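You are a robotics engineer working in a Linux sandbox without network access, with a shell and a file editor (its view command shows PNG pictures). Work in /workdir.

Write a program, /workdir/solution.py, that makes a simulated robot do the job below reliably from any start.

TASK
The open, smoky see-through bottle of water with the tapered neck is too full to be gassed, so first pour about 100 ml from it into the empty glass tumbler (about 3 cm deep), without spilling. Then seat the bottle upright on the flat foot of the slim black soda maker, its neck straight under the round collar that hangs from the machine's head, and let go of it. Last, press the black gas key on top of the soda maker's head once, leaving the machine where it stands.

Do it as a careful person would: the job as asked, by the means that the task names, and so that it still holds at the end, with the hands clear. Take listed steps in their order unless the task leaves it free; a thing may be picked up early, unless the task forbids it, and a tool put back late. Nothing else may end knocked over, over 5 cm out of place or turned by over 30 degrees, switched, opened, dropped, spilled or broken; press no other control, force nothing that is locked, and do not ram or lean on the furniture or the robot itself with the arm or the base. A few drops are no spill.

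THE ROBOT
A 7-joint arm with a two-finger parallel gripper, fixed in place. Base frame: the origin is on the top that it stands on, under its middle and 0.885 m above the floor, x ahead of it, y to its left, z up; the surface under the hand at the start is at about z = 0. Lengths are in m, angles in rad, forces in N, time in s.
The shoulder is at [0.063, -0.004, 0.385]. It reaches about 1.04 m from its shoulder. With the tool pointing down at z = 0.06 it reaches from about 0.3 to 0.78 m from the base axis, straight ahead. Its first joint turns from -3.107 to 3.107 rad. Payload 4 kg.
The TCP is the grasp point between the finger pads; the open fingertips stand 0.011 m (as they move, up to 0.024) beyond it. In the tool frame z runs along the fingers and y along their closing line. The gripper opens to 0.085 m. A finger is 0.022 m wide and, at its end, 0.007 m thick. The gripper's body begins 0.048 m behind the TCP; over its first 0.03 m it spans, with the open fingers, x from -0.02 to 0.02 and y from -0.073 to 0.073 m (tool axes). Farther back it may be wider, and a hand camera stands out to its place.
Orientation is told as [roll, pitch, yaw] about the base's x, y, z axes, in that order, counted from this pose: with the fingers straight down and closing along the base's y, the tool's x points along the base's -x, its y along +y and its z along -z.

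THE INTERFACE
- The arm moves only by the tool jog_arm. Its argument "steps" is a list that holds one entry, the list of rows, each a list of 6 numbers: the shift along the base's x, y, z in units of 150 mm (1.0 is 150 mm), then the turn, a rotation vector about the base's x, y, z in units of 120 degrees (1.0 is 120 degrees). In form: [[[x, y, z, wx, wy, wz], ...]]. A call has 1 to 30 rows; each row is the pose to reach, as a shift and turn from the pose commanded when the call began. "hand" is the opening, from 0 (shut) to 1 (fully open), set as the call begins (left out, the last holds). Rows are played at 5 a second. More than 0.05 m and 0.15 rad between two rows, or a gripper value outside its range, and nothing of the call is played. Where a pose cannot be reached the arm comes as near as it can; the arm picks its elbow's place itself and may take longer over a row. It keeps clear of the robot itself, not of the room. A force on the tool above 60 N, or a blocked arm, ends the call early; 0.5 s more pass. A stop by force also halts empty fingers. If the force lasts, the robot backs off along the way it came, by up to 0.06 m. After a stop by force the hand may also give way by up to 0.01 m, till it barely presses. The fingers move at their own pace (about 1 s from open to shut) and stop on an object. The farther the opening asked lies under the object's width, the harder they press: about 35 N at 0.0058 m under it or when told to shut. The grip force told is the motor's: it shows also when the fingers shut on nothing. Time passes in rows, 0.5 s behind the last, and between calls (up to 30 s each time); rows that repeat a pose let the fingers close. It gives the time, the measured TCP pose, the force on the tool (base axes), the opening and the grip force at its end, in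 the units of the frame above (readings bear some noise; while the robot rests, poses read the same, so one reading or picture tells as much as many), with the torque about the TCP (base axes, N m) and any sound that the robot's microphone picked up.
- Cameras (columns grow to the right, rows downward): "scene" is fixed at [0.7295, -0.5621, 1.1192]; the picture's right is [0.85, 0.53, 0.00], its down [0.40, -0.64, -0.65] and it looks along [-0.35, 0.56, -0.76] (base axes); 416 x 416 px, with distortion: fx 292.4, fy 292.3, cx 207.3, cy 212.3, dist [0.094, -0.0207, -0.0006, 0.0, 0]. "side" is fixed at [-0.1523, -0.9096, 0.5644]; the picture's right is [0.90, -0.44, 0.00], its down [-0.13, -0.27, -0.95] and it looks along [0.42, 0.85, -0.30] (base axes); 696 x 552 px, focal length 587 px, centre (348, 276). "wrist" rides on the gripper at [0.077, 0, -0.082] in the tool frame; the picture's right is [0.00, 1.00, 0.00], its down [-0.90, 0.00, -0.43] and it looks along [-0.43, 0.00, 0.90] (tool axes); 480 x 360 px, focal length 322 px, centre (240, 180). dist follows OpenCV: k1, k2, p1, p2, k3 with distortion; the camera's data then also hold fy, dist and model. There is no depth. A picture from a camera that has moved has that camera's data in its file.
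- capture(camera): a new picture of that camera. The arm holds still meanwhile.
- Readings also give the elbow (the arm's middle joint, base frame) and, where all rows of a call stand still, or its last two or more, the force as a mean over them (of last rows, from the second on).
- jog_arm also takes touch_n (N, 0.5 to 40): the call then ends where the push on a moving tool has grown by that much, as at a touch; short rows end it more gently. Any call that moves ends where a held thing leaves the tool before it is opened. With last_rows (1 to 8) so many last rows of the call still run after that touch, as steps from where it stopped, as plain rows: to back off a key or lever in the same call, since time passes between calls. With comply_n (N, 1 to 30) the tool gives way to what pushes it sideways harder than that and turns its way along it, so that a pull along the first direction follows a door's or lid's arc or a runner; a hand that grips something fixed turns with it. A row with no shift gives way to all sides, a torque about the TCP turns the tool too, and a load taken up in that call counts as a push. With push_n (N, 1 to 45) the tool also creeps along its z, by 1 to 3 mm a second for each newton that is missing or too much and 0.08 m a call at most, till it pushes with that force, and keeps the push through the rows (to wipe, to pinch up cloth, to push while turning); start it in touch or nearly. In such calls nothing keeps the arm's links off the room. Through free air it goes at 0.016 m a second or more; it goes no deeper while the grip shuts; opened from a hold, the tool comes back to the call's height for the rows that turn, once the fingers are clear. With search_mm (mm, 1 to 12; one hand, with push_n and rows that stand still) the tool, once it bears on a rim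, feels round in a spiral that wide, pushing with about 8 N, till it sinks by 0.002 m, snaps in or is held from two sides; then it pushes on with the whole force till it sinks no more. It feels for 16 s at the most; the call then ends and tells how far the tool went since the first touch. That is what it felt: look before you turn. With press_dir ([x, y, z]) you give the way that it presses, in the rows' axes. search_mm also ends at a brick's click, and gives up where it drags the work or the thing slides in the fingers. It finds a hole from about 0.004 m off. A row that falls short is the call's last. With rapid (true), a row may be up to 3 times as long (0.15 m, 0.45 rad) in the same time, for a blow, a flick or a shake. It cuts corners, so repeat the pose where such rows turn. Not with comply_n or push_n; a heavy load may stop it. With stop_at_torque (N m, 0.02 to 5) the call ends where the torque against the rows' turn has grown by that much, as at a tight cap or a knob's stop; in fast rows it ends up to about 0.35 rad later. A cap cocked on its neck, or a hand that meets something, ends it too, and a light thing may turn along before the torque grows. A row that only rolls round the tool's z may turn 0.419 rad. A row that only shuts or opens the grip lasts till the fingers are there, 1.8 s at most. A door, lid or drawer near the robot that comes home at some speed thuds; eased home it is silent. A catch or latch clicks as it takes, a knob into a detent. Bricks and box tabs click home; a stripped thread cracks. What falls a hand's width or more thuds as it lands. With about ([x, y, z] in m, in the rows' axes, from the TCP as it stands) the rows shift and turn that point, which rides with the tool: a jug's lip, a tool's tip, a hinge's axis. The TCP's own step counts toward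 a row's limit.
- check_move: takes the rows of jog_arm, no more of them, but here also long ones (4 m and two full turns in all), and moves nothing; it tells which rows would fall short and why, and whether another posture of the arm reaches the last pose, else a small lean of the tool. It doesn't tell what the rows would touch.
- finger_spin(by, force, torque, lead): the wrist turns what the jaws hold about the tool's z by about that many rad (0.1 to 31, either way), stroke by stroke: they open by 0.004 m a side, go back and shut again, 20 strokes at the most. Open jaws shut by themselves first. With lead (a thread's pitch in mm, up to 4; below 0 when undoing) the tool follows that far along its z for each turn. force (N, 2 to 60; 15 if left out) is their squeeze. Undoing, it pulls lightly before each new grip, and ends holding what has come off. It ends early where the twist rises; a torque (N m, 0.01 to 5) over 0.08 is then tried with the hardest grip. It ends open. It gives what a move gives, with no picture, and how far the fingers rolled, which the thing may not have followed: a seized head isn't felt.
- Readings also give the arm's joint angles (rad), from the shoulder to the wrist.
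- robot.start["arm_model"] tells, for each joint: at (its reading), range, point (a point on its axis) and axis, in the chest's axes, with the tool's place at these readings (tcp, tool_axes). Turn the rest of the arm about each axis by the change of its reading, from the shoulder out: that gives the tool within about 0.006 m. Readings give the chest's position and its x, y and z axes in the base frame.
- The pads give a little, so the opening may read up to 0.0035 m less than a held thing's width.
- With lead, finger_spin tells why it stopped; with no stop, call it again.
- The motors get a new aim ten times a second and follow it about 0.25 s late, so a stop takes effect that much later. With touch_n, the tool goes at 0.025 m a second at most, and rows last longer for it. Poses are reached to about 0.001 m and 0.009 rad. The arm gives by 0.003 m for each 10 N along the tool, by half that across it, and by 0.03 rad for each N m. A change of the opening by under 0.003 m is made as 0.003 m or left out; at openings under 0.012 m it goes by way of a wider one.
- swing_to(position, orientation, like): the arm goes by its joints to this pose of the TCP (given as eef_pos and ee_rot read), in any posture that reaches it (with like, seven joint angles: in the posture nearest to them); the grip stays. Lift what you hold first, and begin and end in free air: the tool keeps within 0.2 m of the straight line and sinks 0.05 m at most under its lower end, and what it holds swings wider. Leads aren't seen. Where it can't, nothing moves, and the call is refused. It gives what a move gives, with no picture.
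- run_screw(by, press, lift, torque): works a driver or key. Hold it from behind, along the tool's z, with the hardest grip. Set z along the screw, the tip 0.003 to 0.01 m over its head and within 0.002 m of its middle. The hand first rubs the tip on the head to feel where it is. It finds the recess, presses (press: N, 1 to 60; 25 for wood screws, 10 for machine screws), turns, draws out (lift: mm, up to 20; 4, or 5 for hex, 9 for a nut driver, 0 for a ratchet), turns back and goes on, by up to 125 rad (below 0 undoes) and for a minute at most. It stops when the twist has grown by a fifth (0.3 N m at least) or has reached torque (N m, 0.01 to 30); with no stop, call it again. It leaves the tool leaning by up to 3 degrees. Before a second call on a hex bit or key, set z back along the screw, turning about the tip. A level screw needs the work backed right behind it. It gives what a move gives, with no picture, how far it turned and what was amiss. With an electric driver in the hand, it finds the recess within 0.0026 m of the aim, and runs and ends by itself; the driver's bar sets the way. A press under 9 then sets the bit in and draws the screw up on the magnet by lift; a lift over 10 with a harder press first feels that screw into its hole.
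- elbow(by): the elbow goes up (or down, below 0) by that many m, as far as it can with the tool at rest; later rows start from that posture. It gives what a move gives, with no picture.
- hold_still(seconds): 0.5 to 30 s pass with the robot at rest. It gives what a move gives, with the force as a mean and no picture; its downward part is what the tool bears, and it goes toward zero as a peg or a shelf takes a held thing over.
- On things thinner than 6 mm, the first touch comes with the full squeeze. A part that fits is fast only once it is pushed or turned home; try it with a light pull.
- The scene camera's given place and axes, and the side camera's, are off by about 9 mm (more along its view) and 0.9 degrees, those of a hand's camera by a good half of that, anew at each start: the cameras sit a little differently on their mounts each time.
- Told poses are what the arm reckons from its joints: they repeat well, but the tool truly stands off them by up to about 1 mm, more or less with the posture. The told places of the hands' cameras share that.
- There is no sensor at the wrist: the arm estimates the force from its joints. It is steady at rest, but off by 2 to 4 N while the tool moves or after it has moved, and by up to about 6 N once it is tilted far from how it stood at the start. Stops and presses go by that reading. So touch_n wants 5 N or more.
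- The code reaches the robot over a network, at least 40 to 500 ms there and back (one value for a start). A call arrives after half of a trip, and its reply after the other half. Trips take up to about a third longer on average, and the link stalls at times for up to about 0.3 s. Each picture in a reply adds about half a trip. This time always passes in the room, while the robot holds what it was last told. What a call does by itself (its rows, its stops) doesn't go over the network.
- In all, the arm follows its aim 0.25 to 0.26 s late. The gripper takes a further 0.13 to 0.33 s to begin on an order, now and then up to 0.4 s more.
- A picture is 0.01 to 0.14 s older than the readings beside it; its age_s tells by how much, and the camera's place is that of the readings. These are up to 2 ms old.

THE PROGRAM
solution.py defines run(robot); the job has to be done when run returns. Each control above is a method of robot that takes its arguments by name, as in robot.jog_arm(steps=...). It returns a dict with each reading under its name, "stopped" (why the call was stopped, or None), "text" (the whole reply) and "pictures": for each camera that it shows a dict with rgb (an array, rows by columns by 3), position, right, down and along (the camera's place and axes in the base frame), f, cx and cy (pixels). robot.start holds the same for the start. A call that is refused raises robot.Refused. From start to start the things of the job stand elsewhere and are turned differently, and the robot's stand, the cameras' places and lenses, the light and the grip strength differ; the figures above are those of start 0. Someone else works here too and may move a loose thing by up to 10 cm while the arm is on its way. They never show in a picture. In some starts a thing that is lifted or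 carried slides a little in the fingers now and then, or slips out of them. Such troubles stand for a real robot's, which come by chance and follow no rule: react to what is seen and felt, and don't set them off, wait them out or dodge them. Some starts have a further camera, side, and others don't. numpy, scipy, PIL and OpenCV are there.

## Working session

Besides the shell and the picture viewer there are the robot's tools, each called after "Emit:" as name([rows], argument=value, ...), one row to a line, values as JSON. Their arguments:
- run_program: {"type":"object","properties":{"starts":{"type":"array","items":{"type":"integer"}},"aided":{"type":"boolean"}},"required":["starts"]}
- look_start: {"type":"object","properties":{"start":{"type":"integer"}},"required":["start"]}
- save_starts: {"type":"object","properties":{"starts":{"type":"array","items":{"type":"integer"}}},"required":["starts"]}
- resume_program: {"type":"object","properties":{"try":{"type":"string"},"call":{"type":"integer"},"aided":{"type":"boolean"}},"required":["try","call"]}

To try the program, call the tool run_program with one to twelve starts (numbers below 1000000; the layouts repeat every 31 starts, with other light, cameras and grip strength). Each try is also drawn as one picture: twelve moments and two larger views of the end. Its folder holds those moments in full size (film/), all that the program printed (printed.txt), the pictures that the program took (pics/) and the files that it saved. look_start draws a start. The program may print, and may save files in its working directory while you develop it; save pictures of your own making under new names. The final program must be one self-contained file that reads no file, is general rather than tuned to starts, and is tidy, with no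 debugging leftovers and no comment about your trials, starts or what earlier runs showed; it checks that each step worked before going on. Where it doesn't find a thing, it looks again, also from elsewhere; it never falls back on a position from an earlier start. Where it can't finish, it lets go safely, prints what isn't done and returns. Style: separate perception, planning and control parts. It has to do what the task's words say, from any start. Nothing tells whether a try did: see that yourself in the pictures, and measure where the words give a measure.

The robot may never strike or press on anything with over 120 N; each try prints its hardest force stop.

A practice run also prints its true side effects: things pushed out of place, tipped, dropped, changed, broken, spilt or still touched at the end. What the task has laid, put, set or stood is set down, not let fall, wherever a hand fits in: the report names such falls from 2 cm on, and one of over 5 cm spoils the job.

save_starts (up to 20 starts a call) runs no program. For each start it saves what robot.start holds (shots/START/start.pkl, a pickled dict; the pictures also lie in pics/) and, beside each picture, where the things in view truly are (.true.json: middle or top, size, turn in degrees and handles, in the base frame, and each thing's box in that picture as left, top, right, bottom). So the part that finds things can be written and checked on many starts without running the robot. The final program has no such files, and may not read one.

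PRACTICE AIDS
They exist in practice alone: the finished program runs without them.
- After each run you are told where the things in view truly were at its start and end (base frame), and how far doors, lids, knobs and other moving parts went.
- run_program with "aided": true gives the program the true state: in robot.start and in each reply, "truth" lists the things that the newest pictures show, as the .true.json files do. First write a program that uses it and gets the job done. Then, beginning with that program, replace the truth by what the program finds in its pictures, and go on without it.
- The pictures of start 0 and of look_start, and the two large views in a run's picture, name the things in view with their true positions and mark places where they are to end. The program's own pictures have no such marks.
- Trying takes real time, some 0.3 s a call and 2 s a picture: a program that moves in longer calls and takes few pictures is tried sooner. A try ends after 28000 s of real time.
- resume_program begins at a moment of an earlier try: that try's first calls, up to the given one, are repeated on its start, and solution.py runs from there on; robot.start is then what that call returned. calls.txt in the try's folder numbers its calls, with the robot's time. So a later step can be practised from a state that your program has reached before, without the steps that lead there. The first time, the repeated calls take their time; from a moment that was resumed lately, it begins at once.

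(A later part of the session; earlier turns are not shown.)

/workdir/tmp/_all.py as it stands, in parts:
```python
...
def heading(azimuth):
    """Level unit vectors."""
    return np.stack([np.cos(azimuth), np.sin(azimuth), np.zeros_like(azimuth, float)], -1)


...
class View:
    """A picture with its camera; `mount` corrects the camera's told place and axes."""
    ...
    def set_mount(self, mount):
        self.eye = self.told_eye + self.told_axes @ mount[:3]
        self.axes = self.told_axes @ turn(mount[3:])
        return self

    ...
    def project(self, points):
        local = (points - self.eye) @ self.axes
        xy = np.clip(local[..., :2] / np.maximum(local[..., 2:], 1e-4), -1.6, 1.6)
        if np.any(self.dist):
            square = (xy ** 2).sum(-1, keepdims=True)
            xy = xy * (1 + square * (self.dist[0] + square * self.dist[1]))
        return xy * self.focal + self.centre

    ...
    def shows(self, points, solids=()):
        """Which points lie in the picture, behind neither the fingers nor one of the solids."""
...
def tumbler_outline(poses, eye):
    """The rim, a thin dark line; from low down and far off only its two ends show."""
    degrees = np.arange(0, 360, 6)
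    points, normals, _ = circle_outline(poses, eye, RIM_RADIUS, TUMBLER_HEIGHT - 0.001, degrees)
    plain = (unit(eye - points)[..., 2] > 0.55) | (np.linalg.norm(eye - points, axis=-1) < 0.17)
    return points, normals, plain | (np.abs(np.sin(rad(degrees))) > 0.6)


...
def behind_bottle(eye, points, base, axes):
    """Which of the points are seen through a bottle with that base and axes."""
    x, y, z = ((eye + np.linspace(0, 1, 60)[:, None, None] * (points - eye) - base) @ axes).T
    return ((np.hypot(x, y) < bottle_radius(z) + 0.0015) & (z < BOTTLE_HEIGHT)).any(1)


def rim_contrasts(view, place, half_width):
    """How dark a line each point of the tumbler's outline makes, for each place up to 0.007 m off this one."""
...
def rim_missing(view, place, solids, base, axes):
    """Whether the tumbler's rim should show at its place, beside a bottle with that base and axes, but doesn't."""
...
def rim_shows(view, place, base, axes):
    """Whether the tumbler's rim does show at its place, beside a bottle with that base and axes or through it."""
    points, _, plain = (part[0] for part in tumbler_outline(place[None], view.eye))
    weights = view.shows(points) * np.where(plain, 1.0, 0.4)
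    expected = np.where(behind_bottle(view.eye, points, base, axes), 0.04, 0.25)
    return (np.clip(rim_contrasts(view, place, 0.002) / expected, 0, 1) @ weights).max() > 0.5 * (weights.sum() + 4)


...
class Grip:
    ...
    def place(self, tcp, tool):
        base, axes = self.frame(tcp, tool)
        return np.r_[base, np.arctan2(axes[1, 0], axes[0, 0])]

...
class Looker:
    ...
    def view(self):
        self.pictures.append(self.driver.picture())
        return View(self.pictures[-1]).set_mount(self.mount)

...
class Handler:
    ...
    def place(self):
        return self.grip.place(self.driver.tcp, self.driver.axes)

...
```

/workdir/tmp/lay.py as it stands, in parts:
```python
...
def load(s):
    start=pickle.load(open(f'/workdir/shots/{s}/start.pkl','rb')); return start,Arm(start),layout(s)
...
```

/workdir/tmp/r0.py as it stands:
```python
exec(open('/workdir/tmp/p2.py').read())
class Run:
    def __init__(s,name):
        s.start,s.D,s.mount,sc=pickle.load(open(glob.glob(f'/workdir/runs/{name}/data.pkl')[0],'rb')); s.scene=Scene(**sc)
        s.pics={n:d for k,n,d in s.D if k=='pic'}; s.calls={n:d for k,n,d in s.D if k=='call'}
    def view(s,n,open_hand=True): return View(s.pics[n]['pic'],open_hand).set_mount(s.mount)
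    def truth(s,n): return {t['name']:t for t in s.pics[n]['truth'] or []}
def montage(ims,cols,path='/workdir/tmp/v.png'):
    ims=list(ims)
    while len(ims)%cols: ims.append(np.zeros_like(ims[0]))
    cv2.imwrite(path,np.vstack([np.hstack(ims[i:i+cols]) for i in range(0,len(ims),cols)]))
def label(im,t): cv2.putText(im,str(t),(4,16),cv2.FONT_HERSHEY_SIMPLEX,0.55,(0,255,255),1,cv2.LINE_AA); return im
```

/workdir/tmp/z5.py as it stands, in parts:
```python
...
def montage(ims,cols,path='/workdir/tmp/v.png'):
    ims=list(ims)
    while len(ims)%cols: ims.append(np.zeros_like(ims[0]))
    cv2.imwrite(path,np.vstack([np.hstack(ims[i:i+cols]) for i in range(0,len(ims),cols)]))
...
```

View /workdir/tmp/v.png

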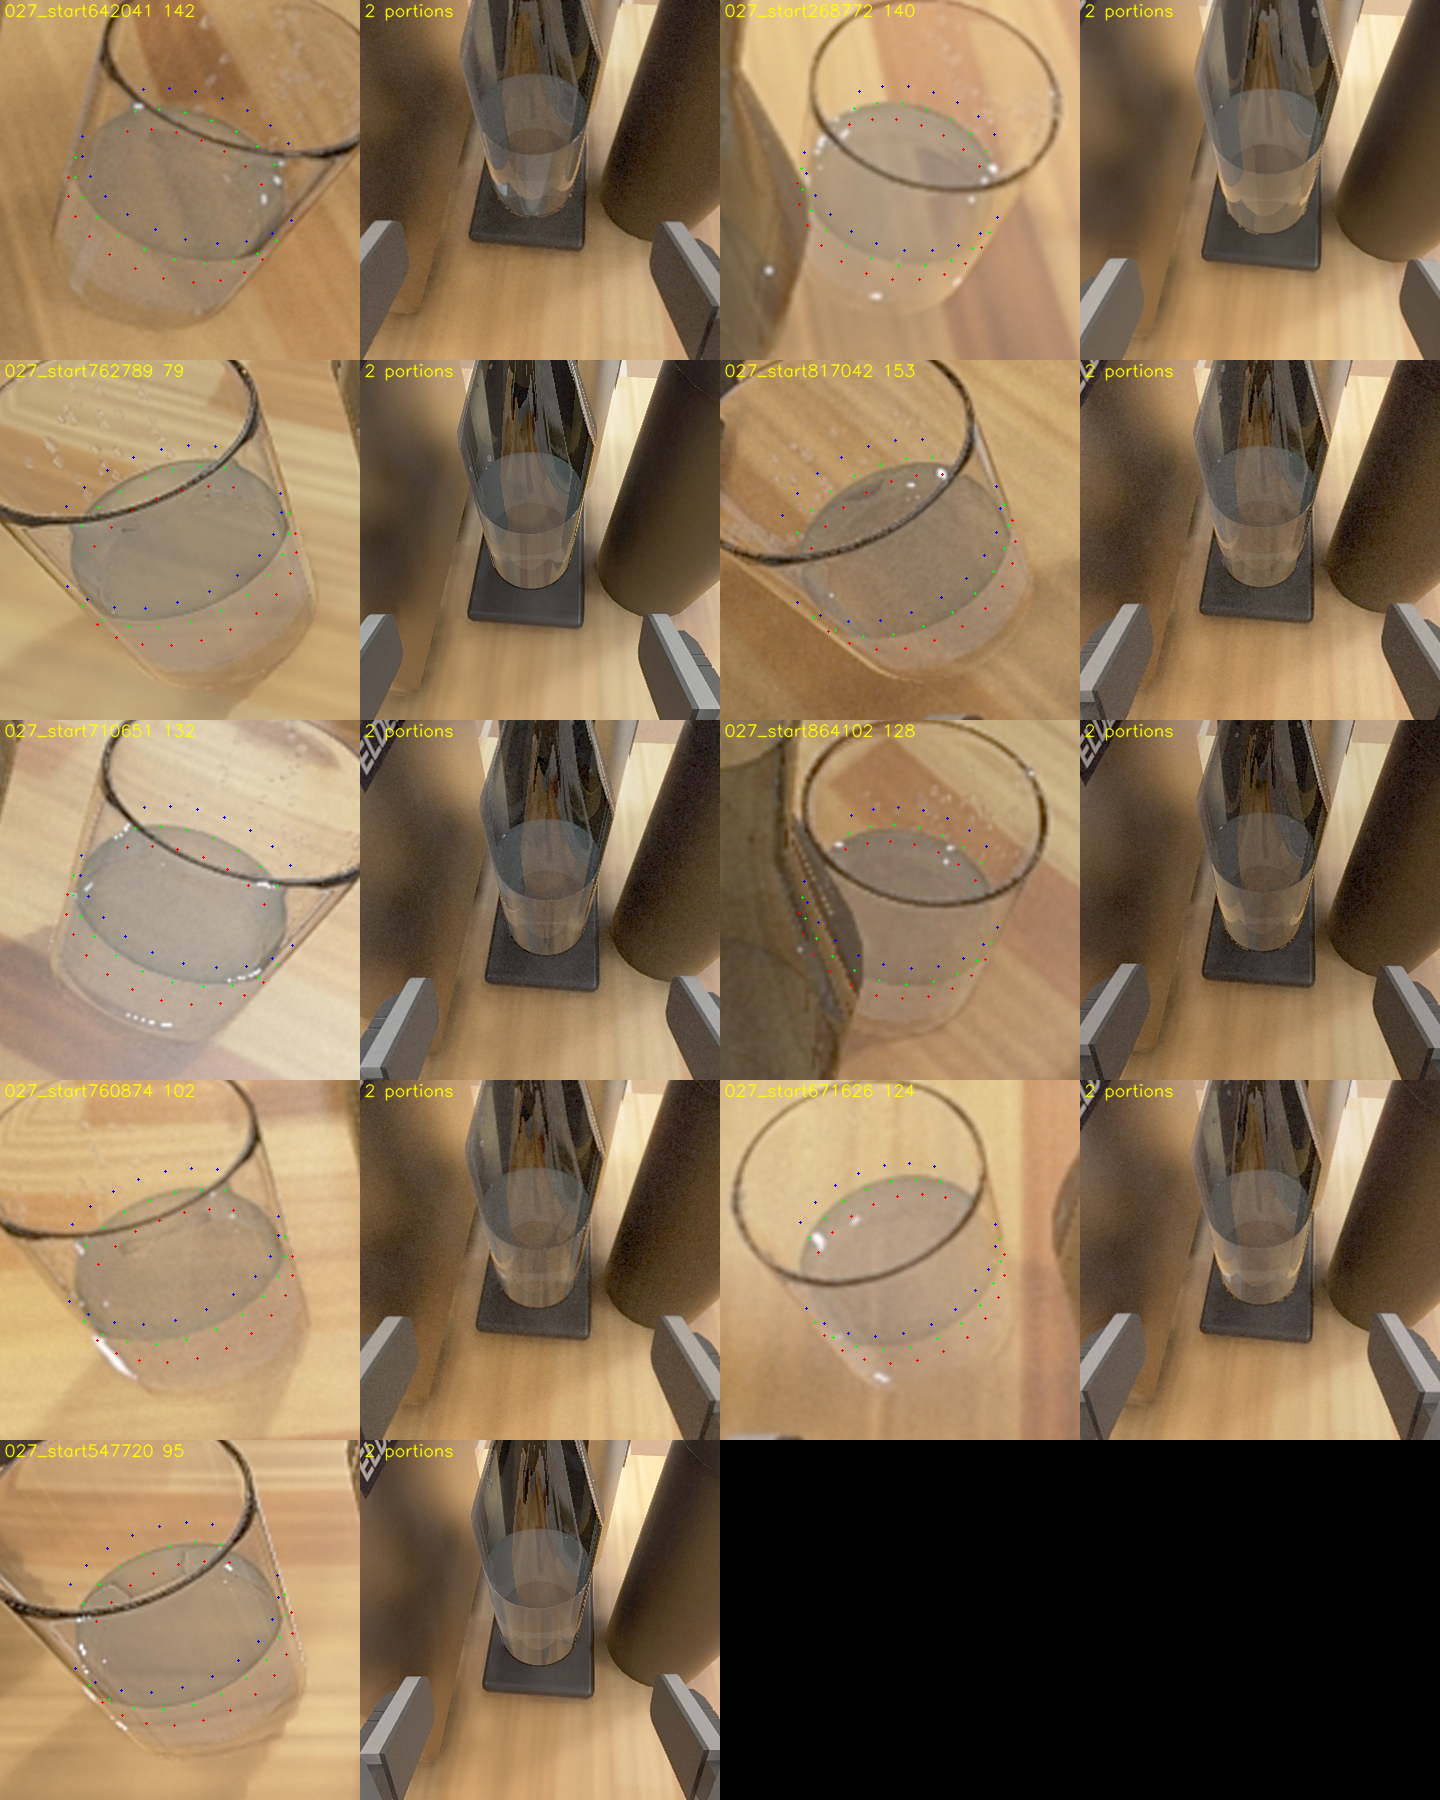

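```bash
cd /workdir && grep -n "pour_portions" -A110 runs/030_start28/log.txt | grep -v "find_held\|rim_missing\|rim_shows" | cut -c1-190 | head -100
```

```text
167: 129.7      > pour_portions  [0.1221, 0.3167, 0.015, -2.9322] 
168- 129.7          . #59 picture wrist  soda bottle [0.12, 0.316, 0.126]  tumbler [0.007, 0.354, 0.046] 
170- 129.7          < water_level  sides=(180) = 0.1172 cpu 0.0
171- 129.7        < held_level  Grip(0.0830 13.0 0.0030)  = 0.1172 cpu 1.2
172- 129.7        > pour_out  [0.1221, 0.3167, 0.015, -2.9322] 1.4497 
173- 129.7            . #60 picture wrist  soda bottle [0.12, 0.316, 0.126]  tumbler [0.007, 0.354, 0.046] 
175- 129.7          < confirm_tumbler  Grip(0.0830 13.0 0.0030)  = True cpu 0.0
176- 129.7          > tilt  [0.1221, 0.3167, 0.015, -2.9322] 0.9774 
177- 137.5            . #61 rows 17  tcp [0.1244, 0.3189, 0.0952] F [-0.1, -0.2, -5.1] op 0.0728  gf 33 
178- 137.5              . #62 picture wrist  soda bottle [0.099, 0.324, 0.107] 56 tumbler [0.007, 0.354, 0.046] 
181- 137.5            < held_shift  Grip(0.0830 13.0 0.0030)  = [0.0016, 0.0009, -0.0008, -0.0154, 0.0032] cpu 1.4
182- 137.5          < check_grip  0.0280  = False cpu 1.4
183- 137.5          > tilt  [0.1221, 0.3167, 0.015, -2.9322] 1.2926 spin=0.3000
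184- 141.7            . #63 rows 9  tcp [0.137, 0.3126, 0.1096] F [-0.8, -0.3, -5.2] op 0.0724  gf 33 
185- 141.7          > tilt  [0.1221, 0.3167, 0.015, -2.9322] 1.4375 spin=0.0600
186- 146.5            . #64 rows 20  tcp [0.1379, 0.3128, 0.1216] F [-0.4, -1.2, -4.7] op 0.0724  gf 32 
187- 146.5          > tilt  [0.1221, 0.3167, 0.015, -2.9322] 1.4497 spin=0.0300
188- 147.8            . #65 rows 3  tcp [0.1383, 0.3133, 0.1233] F [-0.6, -1.8, -6.4] op 0.0724  gf 32 
189- 153.6          . #66  {'seconds': 5.0} tcp [0.1383, 0.3133, 0.1232] F [-0.6, -1.9, -6.6] op 0.0724  gf 33 
190- 153.6          > tilt  [0.1221, 0.3167, 0.015, -2.9322] 0.9774 
191- 156.2            . #67 rows 9  tcp [0.1241, 0.3172, 0.096] F [0.6, -1.1, -4.2] op 0.0724  gf 32 
192- 156.2              . #68 picture wrist  soda bottle [0.101, 0.323, 0.109] 52 tumbler [0.007, 0.354, 0.046] 
195- 156.2            < held_shift  Grip(0.0830 13.0 0.0030)  = [0.0026, 0.0005, 0.0027, -0.0373, 0.0041] cpu 1.3
196- 156.2          < check_grip  inf  = True cpu 1.3
197- 156.2          > tilt  [0.1221, 0.3167, 0.015, -2.9322] 0.0000 
198- 162.0            . #69 rows 18  tcp [0.1279, 0.3181, 0.0942] F [-0.8, -1.6, -4.3] op 0.0724  gf 33 
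199- 162.9        . #70 rows 1  tcp [0.1273, 0.3179, 0.0957] F [-0.2, -1.0, -5.4] op 0.0724  gf 32 
200- 162.9            . #71 picture wrist  soda bottle [0.125, 0.317, 0.123] 5 tumbler [0.007, 0.354, 0.046] 
203- 162.9          < held_shift  Grip(0.0803 13.0 0.0056)  = [0.0, 0.0004, -0.0029, -0.1058, 0.0053] cpu 1.5
204- 162.9        < check_grip  0.0280  = True cpu 1.5
205- 165.7        . #72 rows 2  tcp [0.1285, 0.3175, 0.0984] F [0.3, -0.9, -5.7] op 0.0724  gf 32 
206- 165.7            . #73 picture wrist  soda bottle [0.123, 0.316, 0.125] 2 tumbler [0.007, 0.354, 0.046] 
209- 165.7          < held_shift  Grip(0.0832 19.1 0.0056)  = [0.0, 0.0006, -0.0003, -0.0037, 0.0055] cpu 1.2
210- 165.7        < check_grip  0.0280  = False cpu 1.2
211- 165.7          . #74 picture wrist  soda bottle [0.122, 0.316, 0.125] 1 tumbler [0.007, 0.354, 0.046] 
213- 165.7          < water_level  sides=(180) = 0.1170 cpu 0.0
214- 165.7        < held_level  Grip(0.0832 19.1 0.0056)  = 0.1170 cpu 1.2
215- 165.7        > pour_out  [0.1221, 0.3167, 0.015, -2.9322] 1.4712 
216- 165.7            . #75 picture wrist  soda bottle [0.122, 0.316, 0.125] 1 tumbler [0.007, 0.354, 0.046] 
218- 165.7          < confirm_tumbler  Grip(0.0832 19.1 0.0056)  = True cpu 0.0
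219- 165.7          > tilt  [0.1221, 0.3167, 0.015, -2.9322] 0.9774 
220- 173.3            . #76 rows 18  tcp [0.1254, 0.319, 0.0972] F [-2.0, -0.4, -6.5] op 0.0724  gf 33 
221- 173.3              . #77 picture wrist  soda bottle [0.101, 0.324, 0.108] 57 tumbler [0.007, 0.354, 0.046] 
224- 173.3            < held_shift  Grip(0.0832 19.1 0.0056)  = [-0.0005, 0.0008, -0.0014, -0.0023, 0.0091] cpu 1.3
225- 173.3          < check_grip  0.0280  = False cpu 1.3
226- 173.3          > tilt  [0.1221, 0.3167, 0.015, -2.9322] 0.0000 
227- 179.3            . #78 rows 18  tcp [0.1279, 0.3172, 0.0984] F [-1.0, -1.9, -3.9] op 0.0724  gf 33 
228- 179.3        ! pour_out Setback the bottle has turned in the fingers, so its tilt is not known well enough
229: 179.3      ! pour_portions Setback the bottle has turned in the fingers, so its tilt is not known well enough
230- 179.3      > set_down  
231- 179.3        > lower  
232- 181.0          . #79 rows 4 {'touch_n': 8.0} tcp [0.1277, 0.3176, 0.0876] F [-1.3, -0.5, -4.1] op 0.0724  gf 33 
233- 182.9          . #80 rows 14 {'touch_n': 6.0} tcp [0.128, 0.317, 0.085] F [-1.4, -0.9, -3.4] op 0.0724 STOP stopped in row 6: the force on the tool changed by as much as was asked; the 
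234- 184.3        . #81 rows 1 {'hand': 1.0} tcp [0.128, 0.3171, 0.0851] F [-0.3, -0.9, -0.6] op 0.0852  gf 0 
235- 187.8        . #82 rows 14  tcp [0.2322, 0.3394, 0.1334] F [-0.8, -2.5, 0.9] op 0.0852  gf 0 
236- 187.8        > open_hand  
237- 187.8      > look_ahead  
238- 187.8        . #83 picture wrist  soda bottle [0.124, 0.317, 0.111]  tumbler [0.007, 0.354, 0.046] 
239- 187.8            < fit_outline bottle_outline [0.1244, 0.3171] reaches=(3, 2) = ([0.1248, 0.3172], 0.8235) cpu 0.0
240- 187.8          < find_standing  [0.1221, 0.3161]  = [0.1248, 0.3172] cpu 0.3
241- 187.8          < water_level   = 0.1186 cpu 0.0
242- 187.8        < locate_bottle    = True cpu 0.3
244- 187.8      < look_ahead  = True cpu 0.4
245- 187.8      > line_up  pour_goals longest=0.1000
246- 187.8        < plan  Goals(451, 7.5)  = Carry(here [0.1248, 0.3172, 0.015, -2.9329]->[0.1176, 0.305, 0.015, -2.7751] cost 10.4) cpu 1.9
247- 187.8        > face_bottle  Carry(here [0.1248, 0.3172, 0.015, -2.9329]->[0.1176, 0.305, 0.015, -2.7751] cost 10.4) 
248- 187.8        < face_bottle  = True cpu 0.0
249- 187.8      < line_up  = Carry(here [0.1248, 0.3172, 0.015, -2.9329]->[0.1176, 0.305, 0.015, -2.7751] cost 10.4) cpu 2.2
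250- 187.8      > carry  Carry(here [0.1248, 0.3172, 0.015, -2.9329]->[0.1176, 0.305, 0.015, -2.7751] cost 10.4) 0.0080 
251- 187.8        > grasp  Grip(0.0830 13.0 0.0030) -2.9329 
252- 192.4          . #84 rows 4  tcp [0.1913, 0.3314, 0.1124] F [0.9, -1.2, 1.0] op 0.0852  gf 0 
253- 192.4          . #85 picture wrist  soda bottle [0.124, 0.317, 0.111]  tumbler [0.007, 0.354, 0.046] 
254- 192.4              < fit_outline bottle_outline [0.1235, 0.3178] reaches=(3, 2) = ([0.1247, 0.3172], 0.6000) cpu 0.0
255- 192.4            < find_standing  [0.1248, 0.3172]  = [0.1235, 0.3178] cpu 0.3
256- 192.4            < water_level   = 0.1180 cpu 0.0
257- 192.4          < locate_bottle    = True cpu 0.4
258- 196.2          . #86 rows 12  tcp [0.1266, 0.319, 0.0823] F [0.4, -0.2, 1.4] op 0.0852  gf 0 
259- 198.3          . #87 rows 1 {'hand': 0.0} tcp [0.1266, 0.3185, 0.0826] F [-0.7, -2.6, 1.7] op 0.0724  gf 33 
260- 199.4        . #88 rows 2  tcp [0.1281, 0.3182, 0.0976] F [1.0, -2.7, -5.4] op 0.0724  gf 34 
261- 199.4            . #89 picture wrist  soda bottle [0.124, 0.318, 0.126] 1 tumbler [0.007, 0.354, 0.046] 
264- 199.4          < held_shift  Grip(0.0830 13.0 0.0030)  = [0.0002, 0.0003, 0.0003, -0.0063, 0.0019] cpu 1.9
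265- 199.4        < check_grip  0.0080  = False cpu 1.9
266- 203.3        . #90 rows 5  tcp [0.1196, 0.3057, 0.0981] F [0.7, 0.8, -4.5] op 0.0724  gf 34 
267- 203.3            . #91 picture wrist  soda bottle [0.116, 0.304, 0.126] 1 tumbler [0.007, 0.354, 0.046] 
270- 203.3          < held_shift  Grip(0.0830 13.0 0.0030)  = [-0.0002, 0.0008, 0.0005, 0.0018, 0.003] cpu 1.7
271- 203.3        < check_grip  0.0080  = False cpu 1.7
272: 203.3      > pour_portions  [0.1176, 0.305, 0.015, -2.7751] 
273- 203.3          . #92 picture wrist  soda bottle [0.116, 0.304, 0.126] 1 tumbler [0.007, 0.354, 0.046] 
275- 203.3          < water_level  sides=(180) = 0.1169 cpu 0.0
276- 203.3        < held_level  Grip(0.0830 13.0 0.0030)  = 0.1169 cpu 1.3
277- 203.3        > pour_out  [0.1176, 0.305, 0.015, -2.7751] 1.4497 
278- 203.3            . #93 picture wrist  soda bottle [0.116, 0.304, 0.126] 1 tumbler [0.007, 0.354, 0.046] 
280- 203.3          < confirm_tumbler  Grip(0.0830 13.0 0.0030)  = True cpu 0.0
281- 203.3          > tilt  [0.1176, 0.305, 0.015, -2.7751] 0.9774 
282- 211.4            . #94 rows 18  tcp [0.1208, 0.3063, 0.0951] F [-0.5, -1.4, -4.0] op 0.0724  gf 34 
283- 211.4              . #95 picture wrist  soda bottle [0.097, 0.314, 0.109] 56 tumbler [0.007, 0.354, 0.046] 
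286- 211.4            < held_shift  Grip(0.0830 13.0 0.0030)  = [0.0, 0.0009, -0.0003, -0.0104, -0.0001] cpu 1.4
287- 211.4          < check_grip  0.0280  = False cpu 1.4
288- 211.4          > tilt  [0.1176, 0.305, 0.015, -2.7751] 1.2926 spin=0.3000
289- 215.6            . #96 rows 9  tcp [0.1314, 0.3008, 0.1091] F [-0.3, -0.1, -6.5] op 0.0724  gf 33 
```

```bash
cd /workdir && grep -n "pour_portions" -A100 runs/030_start69/log.txt | grep -v "rim_missing\|rim_shows" | cut -c1-190 | head -90
```

```text
260: 172.2      > pour_portions  [0.2084, 0.1336, 0.015, 2.8798] 
261- 172.2          . #86 picture wrist  soda bottle [0.207, 0.134, 0.125]  tumbler [0.206, 0.255, 0.046] 
262- 172.2          < find_held  0.0830 None  = ([0.0009, -0.0004, -0.0005, -0.0023, 0.0013], 0.5626) cpu 1.2
263- 172.2          < water_level  sides=(180) = None cpu 0.0
264- 172.2        < held_level  Grip(0.0830 13.0 0.0030)  = None cpu 1.2
265- 172.2        > pour_out  [0.2084, 0.1336, 0.015, 2.8798] 1.4492 
266- 172.2            . #87 picture wrist  soda bottle [0.207, 0.134, 0.125]  tumbler [0.206, 0.255, 0.046] 
268- 172.2          < confirm_tumbler  Grip(0.0830 13.0 0.0030)  = True cpu 0.0
269- 172.2          > tilt  [0.2084, 0.1336, 0.015, 2.8798] 0.9774 
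270- 179.3            . #88 rows 18  tcp [0.2121, 0.1327, 0.0928] F [2.3, -0.3, -4.4] op 0.0731  gf 35 
271- 179.3              . #89 picture wrist  soda bottle [0.208, 0.156, 0.107] 55 tumbler [0.206, 0.255, 0.046] 
272- 179.3              < find_held  0.0830 None  = ([0.0002, 0.0002, -0.0007, -0.0037, 0.0024], 0.6978) cpu 1.3
274- 179.3            < held_shift  Grip(0.0830 13.0 0.0030)  = [0.0002, 0.0002, -0.0007, -0.0037, 0.0024] cpu 1.3
275- 179.3          < check_grip  0.0280  = False cpu 1.3
276- 179.3          > tilt  [0.2084, 0.1336, 0.015, 2.8798] 1.2921 spin=0.3000
277- 183.1            . #90 rows 9  tcp [0.2114, 0.1185, 0.1086] F [1.4, -0.5, -5.0] op 0.0731  gf 35 
278- 183.1          > tilt  [0.2084, 0.1336, 0.015, 2.8798] 1.4370 spin=0.0600
279- 187.6            . #91 rows 20  tcp [0.2111, 0.1174, 0.1196] F [1.8, -0.8, -5.8] op 0.0731  gf 35 
280- 187.6          > tilt  [0.2084, 0.1336, 0.015, 2.8798] 1.4492 spin=0.0300
281- 188.8            . #92 rows 3  tcp [0.2109, 0.1178, 0.1214] F [2.1, -1.2, -4.5] op 0.0731  gf 35 
282- 194.3          . #93  {'seconds': 5.0} tcp [0.2108, 0.1178, 0.1214] F [2.2, -1.1, -4.0] op 0.0731  gf 36 
283- 194.3          > tilt  [0.2084, 0.1336, 0.015, 2.8798] 0.9774 
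284- 196.7            . #94 rows 9  tcp [0.2123, 0.1327, 0.094] F [2.8, -1.8, -5.2] op 0.0731  gf 36 
285- 196.7              . #95 picture wrist  soda bottle [0.208, 0.156, 0.108] 56 tumbler [0.206, 0.255, 0.046] 
286- 196.7              < find_held  0.0830 None  = ([0.0002, 0.0005, -0.0008, -0.001, 0.0036], 0.6883) cpu 1.4
288- 196.7            < held_shift  Grip(0.0830 13.0 0.0030)  = [0.0002, 0.0005, -0.0008, -0.001, 0.0036] cpu 1.4
289- 196.7          < check_grip  inf  = False cpu 1.4
290- 196.7          > tilt  [0.2084, 0.1336, 0.015, 2.8798] 0.0000 
291- 202.2            . #96 rows 18  tcp [0.2107, 0.1329, 0.0978] F [2.8, -0.7, -3.6] op 0.0731  gf 35 
292- 202.9        . #97 rows 1  tcp [0.2117, 0.1323, 0.0979] F [2.4, -1.6, -3.6] op 0.0731  gf 35 
293- 202.9            . #98 picture wrist  soda bottle [0.207, 0.134, 0.125]  tumbler [0.206, 0.255, 0.046] 
294- 202.9            < find_held  0.0830 None  = ([0.0007, -0.0006, -0.0002, -0.0012, 0.0011], 0.5521) cpu 1.3
296- 202.9          < held_shift  Grip(0.0830 13.0 0.0030)  = [0.0007, -0.0006, -0.0002, -0.0012, 0.0011] cpu 1.4
297- 202.9        < check_grip  0.0280  = False cpu 1.4
298- 202.9          . #99 picture wrist  soda bottle [0.207, 0.134, 0.125]  tumbler [0.206, 0.255, 0.046] 
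299- 202.9          < find_held  0.0830 None  = ([0.0009, -0.0003, -0.0006, -0.007, -0.0032], 0.5714) cpu 1.3
300- 202.9          < water_level  sides=(180) = 0.0995 cpu 0.0
301- 202.9        < held_level  Grip(0.0830 13.0 0.0030)  = 0.0995 cpu 1.3
302- 202.9        > pour_out  [0.2084, 0.1336, 0.015, 2.8798] 1.4707 
303- 202.9            . #100 picture wrist  soda bottle [0.207, 0.134, 0.125]  tumbler [0.206, 0.255, 0.046] 
305- 202.9          < confirm_tumbler  Grip(0.0830 13.0 0.0030)  = True cpu 0.0
306- 202.9          > tilt  [0.2084, 0.1336, 0.015, 2.8798] 0.9774 
307- 209.8            . #101 rows 18  tcp [0.2107, 0.1329, 0.0935] F [1.5, -0.5, -4.6] op 0.0731  gf 35 
308- 209.8              . #102 picture wrist  soda bottle [0.206, 0.156, 0.108] 56 tumbler [0.206, 0.255, 0.046] 
309- 209.8              < find_held  0.0830 None  = ([0.0003, 0.0, -0.0005, -0.0014, 0.0039], 0.6826) cpu 1.2
311- 209.8            < held_shift  Grip(0.0830 13.0 0.0030)  = [0.0003, 0.0, -0.0005, -0.0014, 0.0039] cpu 1.2
312- 209.8          < check_grip  0.0280  = False cpu 1.2
313- 209.8          > tilt  [0.2084, 0.1336, 0.015, 2.8798] 1.3136 spin=0.3000
314- 213.4            . #103 rows 9  tcp [0.2115, 0.1186, 0.1092] F [2.5, -0.8, -6.3] op 0.0731  gf 36 
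315- 213.4          > tilt  [0.2084, 0.1336, 0.015, 2.8798] 1.4585 spin=0.0600
316- 217.9            . #104 rows 20  tcp [0.211, 0.1173, 0.1224] F [0.9, -1.0, -4.7] op 0.0731  gf 35 
317- 217.9          > tilt  [0.2084, 0.1336, 0.015, 2.8798] 1.4707 spin=0.0300
318- 219.1            . #105 rows 3  tcp [0.2113, 0.1181, 0.1234] F [1.2, -1.5, -4.6] op 0.0731  gf 35 
319- 224.7          . #106  {'seconds': 5.0} tcp [0.2114, 0.1181, 0.1234] F [1.2, -1.5, -4.4] op 0.0731  gf 35 
320- 224.7          > tilt  [0.2084, 0.1336, 0.015, 2.8798] 0.9774 
321- 227.0            . #107 rows 9  tcp [0.2112, 0.1323, 0.0941] F [1.9, -2.0, -5.1] op 0.0731  gf 35 
322- 227.0              . #108 picture wrist  soda bottle [0.207, 0.156, 0.108] 56 tumbler [0.206, 0.255, 0.046] 
323- 227.0              < find_held  0.0830 None  = ([0.0005, 0.0003, -0.0007, -0.0085, 0.0015], 0.6909) cpu 1.3
325- 227.0            < held_shift  Grip(0.0830 13.0 0.0030)  = [0.0005, 0.0003, -0.0007, -0.0085, 0.0015] cpu 1.3
326- 227.0          < check_grip  inf  = False cpu 1.3
327- 227.0          > tilt  [0.2084, 0.1336, 0.015, 2.8798] 0.0000 
328- 232.5            . #109 rows 18  tcp [0.2115, 0.1323, 0.0973] F [2.5, -1.0, -3.6] op 0.0731  gf 35 
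329- 233.2        . #110 rows 1  tcp [0.2118, 0.133, 0.0982] F [1.9, -1.6, -2.9] op 0.0731  gf 35 
330- 233.2            . #111 picture wrist  soda bottle [0.207, 0.134, 0.125]  tumbler [0.206, 0.255, 0.046] 
331- 233.2            < find_held  0.0830 None  = ([0.0004, -0.0002, -0.0005, 0.0015, -0.0013], 0.5644) cpu 1.5
333- 233.2          < held_shift  Grip(0.0830 13.0 0.0030)  = [0.0004, -0.0002, -0.0005, 0.0015, -0.0013] cpu 1.5
334- 233.2        < check_grip  0.0280  = False cpu 1.5
335- 233.2          . #112 picture wrist  soda bottle [0.207, 0.134, 0.125]  tumbler [0.206, 0.255, 0.046] 
336- 233.2          < find_held  0.0830 None  = ([0.0004, -0.0001, -0.0004, 0.0021, 0.0013], 0.5694) cpu 1.4
337- 233.2          < water_level  sides=(180) = 0.0922 cpu 0.0
338- 233.2        < held_level  Grip(0.0830 13.0 0.0030)  = 0.0922 cpu 1.4
339- 233.2      > set_down  
340- 233.2        > lower  
341- 237.4          . #113 rows 4 {'touch_n': 8.0} tcp [0.2111, 0.1328, 0.0881] F [1.9, -1.4, -3.1] op 0.0731  gf 36 
342- 239.3          . #114 rows 14 {'touch_n': 6.0} tcp [0.2108, 0.1332, 0.084] F [3.0, -2.6, -3.7] op 0.0731 STOP stopped in row 7: the force on the tool changed by as much as was asked; th
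343- 240.4        . #115 rows 1 {'hand': 1.0} tcp [0.2112, 0.1329, 0.0841] F [3.4, -3.0, 0.2] op 0.0851  gf 0 
344- 243.8        . #116 rows 14  tcp [0.3177, 0.1048, 0.1328] F [0.9, -0.2, 0.2] op 0.0851  gf 0 
345- 243.8        > open_hand  
346- 243.8      > look_ahead  
347- 243.8        . #117 picture wrist  soda bottle [0.207, 0.135, 0.111]  tumbler [0.206, 0.255, 0.046] 
348- 243.8            < fit_outline bottle_outline [0.2077, 0.1343] reaches=(3, 2) = ([0.2088, 0.1343], 0.8485) cpu 0.0
349- 243.8          < find_standing  [0.2082, 0.134]  = [0.2088, 0.1343] cpu 0.4
350- 243.8          < water_level   = 0.0933 cpu 0.0
351- 243.8        < locate_bottle    = True cpu 0.4
353- 243.8      < look_ahead  = True cpu 0.4
354- 243.8  > attempt  seat 2 
355- 243.8    > seat  
356- 243.8      > rise  
357- 246.5        . #118 rows 8  tcp [0.317, 0.1047, 0.2503] F [2.2, -0.7, -1.6] op 0.0851  gf 0 
358- 246.5      > find_maker  
```

```bash
cd /workdir && ls tmp/tt | wc -l; ls -t tmp/t*.py | head; cat tmp/f1.py; cat tmp/t4.py 2>/dev/null | head -40
```

```text
52
tmp/t8.py
tmp/t7.py
tmp/t6.py
tmp/t5.py
tmp/t4.py
tmp/t3.py
tmp/t2.py
tmp/t1.py
tmp/t9.py
"""plain runs: last seated view + tumbler after the pour, with measured water height"""
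exec(open('/workdir/tmp/r0.py').read())
import os,re
def pics_of(name):
    P={}
    for f in sorted(glob.glob(f'/workdir/runs/{name}/pics/*_wrist.json')):
        d=json.load(open(f)); d['rgb']=cv2.imread(f[:-4]+'png')[...,::-1].copy(); P[int(os.path.basename(f)[:3])]=d
    return P
def calls_of(name): return [(int(l.split()[0]),float(l.split()[1]),l.split()[3]) for l in open(f'/workdir/runs/{name}/calls.txt') if l[0].isdigit()]
exec(open('/workdir/tmp/r0.py').read())
D=pickle.load(open('/workdir/tmp/rims.pkl','rb')); rng=np.random.default_rng(0)
SH=np.array([s for s in itertools.product(np.arange(-0.006,0.0061,0.001),repeat=2) if np.hypot(*s)<0.0065])
def profiles(view,place,base,axes):
    P,N,plain=circle_outline(place+SH,view.eye,RIM_RADIUS,TUMBLER_HEIGHT-0.001,np.arange(0,360,4))
    mid=P[len(SH)//2]; x,y,z=((view.eye+np.linspace(0,1,60)[:,None,None]*(mid-view.eye)-base)@axes).T
    behind=((np.hypot(x,y)<bottle_radius(z)+0.0015)&(z<BOTTLE_HEIGHT)).any(1); used=view.shows(mid)
    light=np.log(view.grey); ac=(-0.003,-0.002,-0.0005,0,0.0005,0.002,0.003)
    return np.float16([sample(light,view.project(P[:,used]+a*N[:,used])) for a in ac]),behind[used],np.arange(0,360,4)[used]
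R=[]
for d in D:
    v=View(d['pic'],False).set_mount(d['mount']); az=np.arctan2(d['axes'][1,0],d['axes'][0,0]); way=d['tumbler']-d['base'][:2]
    side=np.degrees(wrap(np.arctan2(way[1],way[0])-az))
    R.append((d['name'],d['n'],True,side,0,*profiles(v,d['tumbler'],d['base'],d['axes'])))
    for s in range(-90,91,15):
        p=d['base'][:2]+0.12*heading(az+rad(float(s)))[:2]; off=np.linalg.norm(p-d['tumbler'])
        if off>0.02: R.append((d['name'],d['n'],False,s,off,*profiles(v,p,d['base'],d['axes'])))
    for k in range(4):
        off=rng.uniform(0.018,0.04); p=d['tumbler']+off*heading(rng.uniform(0,7))[:2]
        R.append((d['name'],d['n'],False,side,off,*profiles(v,p,d['base'],d['axes'])))
pickle.dump(R,open('/workdir/tmp/rimp.pkl','wb')); print(len(R))
```

```bash
cd /workdir && cat > tmp/u2.py <<'EOF'
"""tilted views: can the rim be confirmed?"""
exec(open('/workdir/tmp/f1.py').read())
rng=np.random.default_rng(0); R=[]; ims=[]
for f in sorted(glob.glob('/workdir/tmp/tt/*.pkl')):
    o=pickle.load(open(f,'rb')); V=o['views']
    for i,d in enumerate(V):
        if not 0.45<d['axes'][2,2]<0.7: continue
        v=View(d['pic'],False).set_mount(o['mount']); tum=np.array(o['tumbler'])[:2]
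        points,_,plain=(p[0] for p in tumbler_outline(tum[None],v.eye)); sh=v.shows(points); beh=behind_bottle(v.eye,points,d['base'],d['axes'])
        true=rim_shows(v,tum,d['base'],d['axes']); miss=rim_missing(v,tum,[],d['base'],d['axes'])
        fs=[];fm=[]
        for k in range(4):
            p=tum+rng.uniform(0.02,0.05)*heading(rng.uniform(0,7))[:2]
            fs.append(rim_shows(v,p,d['base'],d['axes'])); fm.append(rim_missing(v,p,[],d['base'],d['axes']))
        R.append((o['name'],d['n'],sh.sum(),(sh&plain&~beh).sum(),true,miss,np.mean(fs),np.mean(fm)))
        if len(ims)<24 and (len(R)%8==1):
            im=np.clip(255*(d['pic']['rgb']/255.)**0.6,0,255).astype(np.uint8)[...,::-1].copy()
            for q in v.project(points[sh]): cv2.circle(im,tuple(np.int32(np.rint(q))),1,(0,255,0),-1)
            ims.append(label(cv2.resize(im,(360,270)),f"{o['name']} {true}"))
A=np.array([r[2:] for r in R],float); print(len(A)); print('shown pct',np.percentile(A[:,0],[0,5,25,50,75,100]),'plain free',np.percentile(A[:,1],[0,5,25,50,75,100]))
print('true shows',A[:,2].mean(),'true missing',A[:,3].mean(),'false shows',A[:,4].mean(),'false missing',A[:,5].mean())
for lo,hi in((0,8),(8,16),(16,24),(24,100)):
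    m=(A[:,1]>=lo)&(A[:,1]<hi); print(lo,hi,m.sum(),A[m][:,2:].mean(0).round(2))
montage(ims,4)
EOF
python tmp/u2.py
```

```text
208
shown pct [ 0.  5.  9. 11. 12. 17.] plain free [ 0.   0.   1.   3.5  6.  16. ]
true shows 0.9134615384615384 true missing 0.0 false shows 0.006009615384615385 false missing 0.09495192307692307
0 8 170 [0.89 0.   0.01 0.05]
8 16 37 [1.  0.  0.  0.3]
16 24 1 [1.  0.  0.  0.5]
24 100 0 [nan nan nan nan]/workdir/tmp/u2.py:23: RuntimeWarning: Mean of empty slice.
  m=(A[:,1]>=lo)&(A[:,1]<hi); print(lo,hi,m.sum(),A[m][:,2:].mean(0).round(2))
numpy/_core/_methods.py:136: RuntimeWarning: invalid value encountered in divide
  ret = um.true_divide(
```

View /workdir/tmp/v.png

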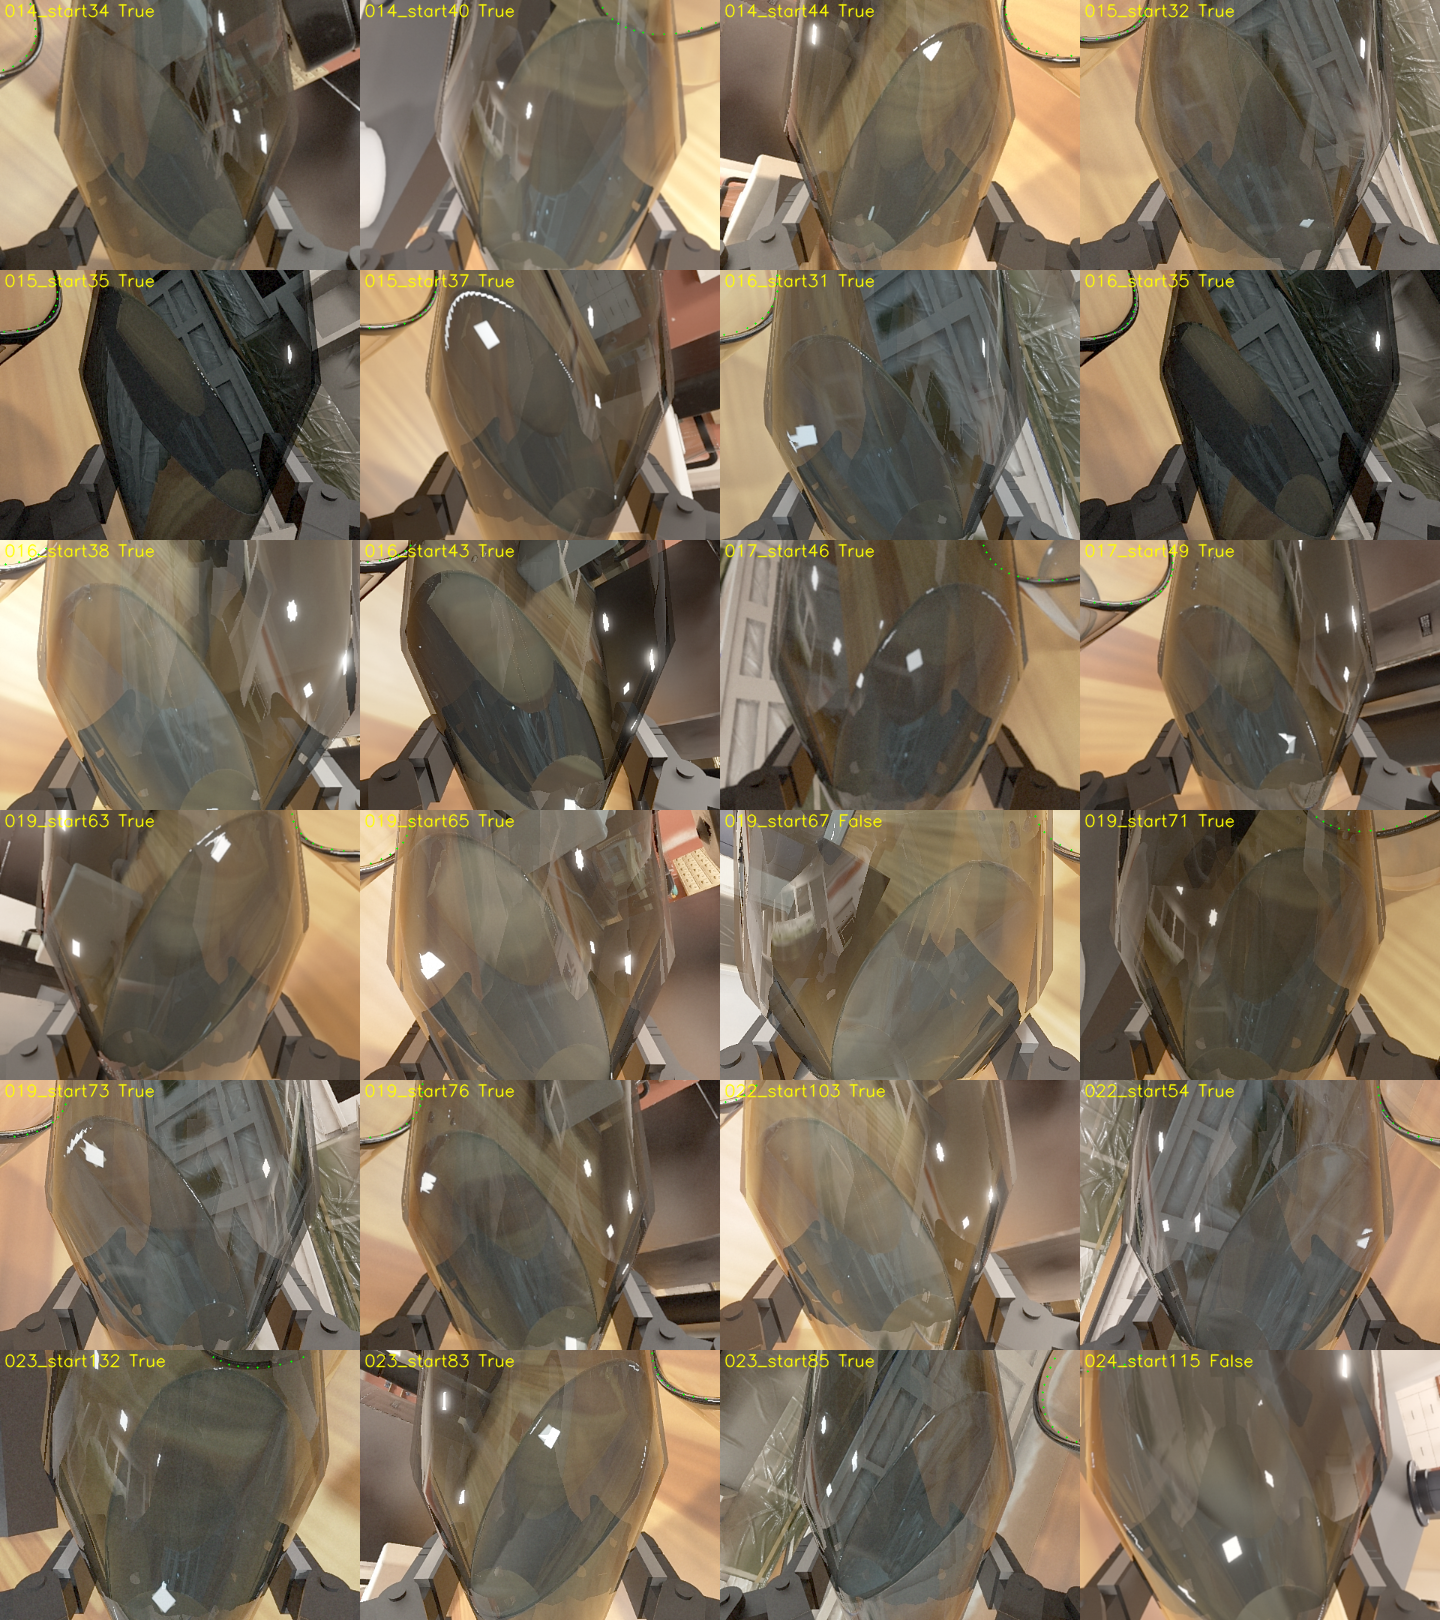

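```bash
cd /workdir && cat > tmp/u3.py <<'EOF'
"""tilted views: scores of the rim"""
exec(open('/workdir/tmp/f1.py').read())
rng=np.random.default_rng(0); R=[]
def score(view,place,base,axes):
    points, _, plain = (part[0] for part in tumbler_outline(place[None], view.eye))
    weights = view.shows(points) * np.where(plain, 1.0, 0.4)
    expected = np.where(behind_bottle(view.eye, points, base, axes), 0.04, 0.25)
    return (np.clip(rim_contrasts(view, place, 0.002) / expected, 0, 1) @ weights).max(), weights.sum()
for f in sorted(glob.glob('/workdir/tmp/tt/*.pkl')):
    o=pickle.load(open(f,'rb')); V=o['views']
    for i,d in enumerate(V):
        if not 0.45<d['axes'][2,2]<0.7: continue
        v=View(d['pic'],False).set_mount(o['mount']); tum=np.array(o['tumbler'])[:2]
        az=np.arctan2(d['axes'][1,0],d['axes'][0,0])
        R.append((o['name'],d['n'],1,*score(v,tum,d['base'],d['axes'])))
        for k in range(6):
            p=tum+rng.uniform(0.02,0.05)*heading(rng.uniform(0,7))[:2]
            R.append((o['name'],d['n'],0,*score(v,p,d['base'],d['axes'])))
pickle.dump(R,open('/workdir/tmp/u3.pkl','wb'))
A=np.array([r[2:] for r in R],float); T=A[A[:,0]==1]; F=A[A[:,0]==0]
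for lo,hi in((0,1),(1,2),(2,3),(3,4),(4,5),(5,6),(6,8),(8,100)):
    t=T[(T[:,2]>lo)&(T[:,2]<=hi)]; f=F[(F[:,2]>lo)&(F[:,2]<=hi)]
    print(lo,hi,len(t),np.sort(t[:,1]/t[:,2])[:6].round(2),len(f),np.percentile(f[:,1]/f[:,2],[50,90,95,99,100]).round(2))
print([r[:2]+(round(r[3],1),round(r[4],1)) for r in R if r[2] and (r[4]<4 or r[3]/r[4]<0.85)])
EOF
python tmp/u3.py; grep -n "def tumbler_outline" -A12 src/*.py
```

```text
0 1 0 [] 5 [1. 1. 1. 1. 1.]
1 2 0 [] 8 [0.89 1.   1.   1.   1.  ]
2 3 2 [1. 1.] 6 [0.51 0.82 0.89 0.96 0.97]
3 4 2 [1. 1.] 11 [0.47 0.54 0.55 0.56 0.56]
4 5 7 [0.8  0.93 0.97 1.   1.   1.  ] 15 [0.44 0.63 0.69 0.78 0.8 ]
5 6 15 [0.69 0.83 0.83 0.83 1.   1.  ] 11 [0.38 0.64 0.72 0.78 0.79]
6 8 20 [0.86 0.86 0.86 0.88 0.88 0.91] 30 [0.36 0.64 0.71 0.72 0.72]
8 100 158 [0.58 0.62 0.63 0.64 0.66 0.69] 636 [0.4  0.53 0.58 0.7  0.87]
[('014_start39', 130, np.float64(10.4), np.float64(15.0)), ('014_start40', 53, np.float64(9.9), np.float64(13.0)), ('014_start42', 58, np.float64(0.0), np.float64(0.0)), ('014_start42', 64, np.float64(0.0), np.float64(0.0)), ('014_start42', 70, np.float64(0.0), np.float64(0.0)), ('014_start42', 76, np.float64(0.0), np.float64(0.0)), ('015_start31', 73, np.float64(9.0), np.float64(11.0)), ('016_start31', 105, np.float64(7.6), np.float64(11.0)), ('016_start31', 111, np.float64(7.0), np.float64(11.0)), ('016_start31', 117, np.float64(9.0), np.float64(11.0)), ('016_start31', 123, np.float64(7.9), np.float64(11.0)), ('017_start46', 94, np.float64(8.3), np.float64(11.0)), ('017_start46', 112, np.float64(9.3), np.float64(11.0)), ('019_start64', 113, np.float64(5.0), np.float64(6.0)), ('019_start65', 44, np.float64(7.1), np.float64(9.0)), ('019_start65', 50, np.float64(7.1), np.float64(9.0)), ('019_start65', 56, np.float64(7.0), np.float64(9.0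)), ('019_start67', 68, np.float64(3.0), np.float64(3.0)), ('019_start67', 74, np.float64(3.0), np.float64(3.0)), ('019_start67', 86, np.float64(5.0), np.float64(6.0)), ('019_start67', 92, np.float64(5.0), np.float64(6.0)), ('019_start70', 64, np.float64(9.4), np.float64(15.0)), ('019_start71', 65, np.float64(8.6), np.float64(12.0)), ('019_start73', 81, np.float64(7.0), np.float64(9.0)), ('019_start76', 74, np.float64(7.8), np.float64(10.0)), ('019_start76', 86, np.float64(8.0), np.float64(11.0)), ('019_start76', 92, np.float64(7.8), np.float64(11.0)), ('022_start103', 52, np.float64(4.0), np.float64(5.0)), ('022_start52', 107, np.float64(7.1), np.float64(9.0)), ('022_start55', 135, np.float64(7.2), np.float64(10.0)), ('023_start132', 62, np.float64(7.3), np.float64(11.0)), ('023_start84', 90, np.float64(13.5), np.float64(16.0)), ('023_start84', 102, np.float64(13.5), np.float64(16.0)), ('023_start86', 92, np.float64(9.6), np.float64(13.0)), ('024_start115', 81, np.float64(4.1), np.float64(6.0)), ('024_start117', 89, np.float64(11.1), np.float64(16.0)), ('024_start117', 95, np.float64(12.8), np.float64(16.0)), ('024_start93', 94, np.float64(7.6), np.float64(12.0)), ('024_start93', 100, np.float64(8.7), np.float64(12.0)), ('024_start93', 106, np.float64(8.4), np.float64(12.0)), ('024_start93', 112, np.float64(6.9), np.float64(12.0))]
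src/c_see.py:169:def tumbler_outline(poses, eye):
src/c_see.py-170-    """The rim, a thin dark line; from low down and far off only its two ends show."""
src/c_see.py-171-    degrees = np.arange(0, 360, 6)
src/c_see.py-172-    points, normals, _ = circle_outline(poses, eye, RIM_RADIUS, TUMBLER_HEIGHT - 0.001, degrees)
src/c_see.py-173-    plain = (unit(eye - points)[..., 2] > 0.55) | (np.linalg.norm(eye - points, axis=-1) < 0.17)
src/c_see.py-174-    return points, normals, plain | (np.abs(np.sin(rad(degrees))) > 0.6)
src/c_see.py-175-
src/c_see.py-176-
src/c_see.py-177-def canister_outline(poses, eye):
src/c_see.py-178-    return joined(side_outline(poses, eye, np.linspace(0.01, 0.19, 10), CANISTER_RADIUS - 0.0005, 0.0),
src/c_see.py-179-                  circle_outline(poses, eye, CANISTER_RADIUS, 0.0, np.linspace(-60, 60, 9)),
src/c_see.py-180-                  circle_outline(poses, eye, CANISTER_RADIUS + 0.0005, CANISTER_HEIGHT, np.linspace(120, 240, 9)))
src/c_see.py-181-
```

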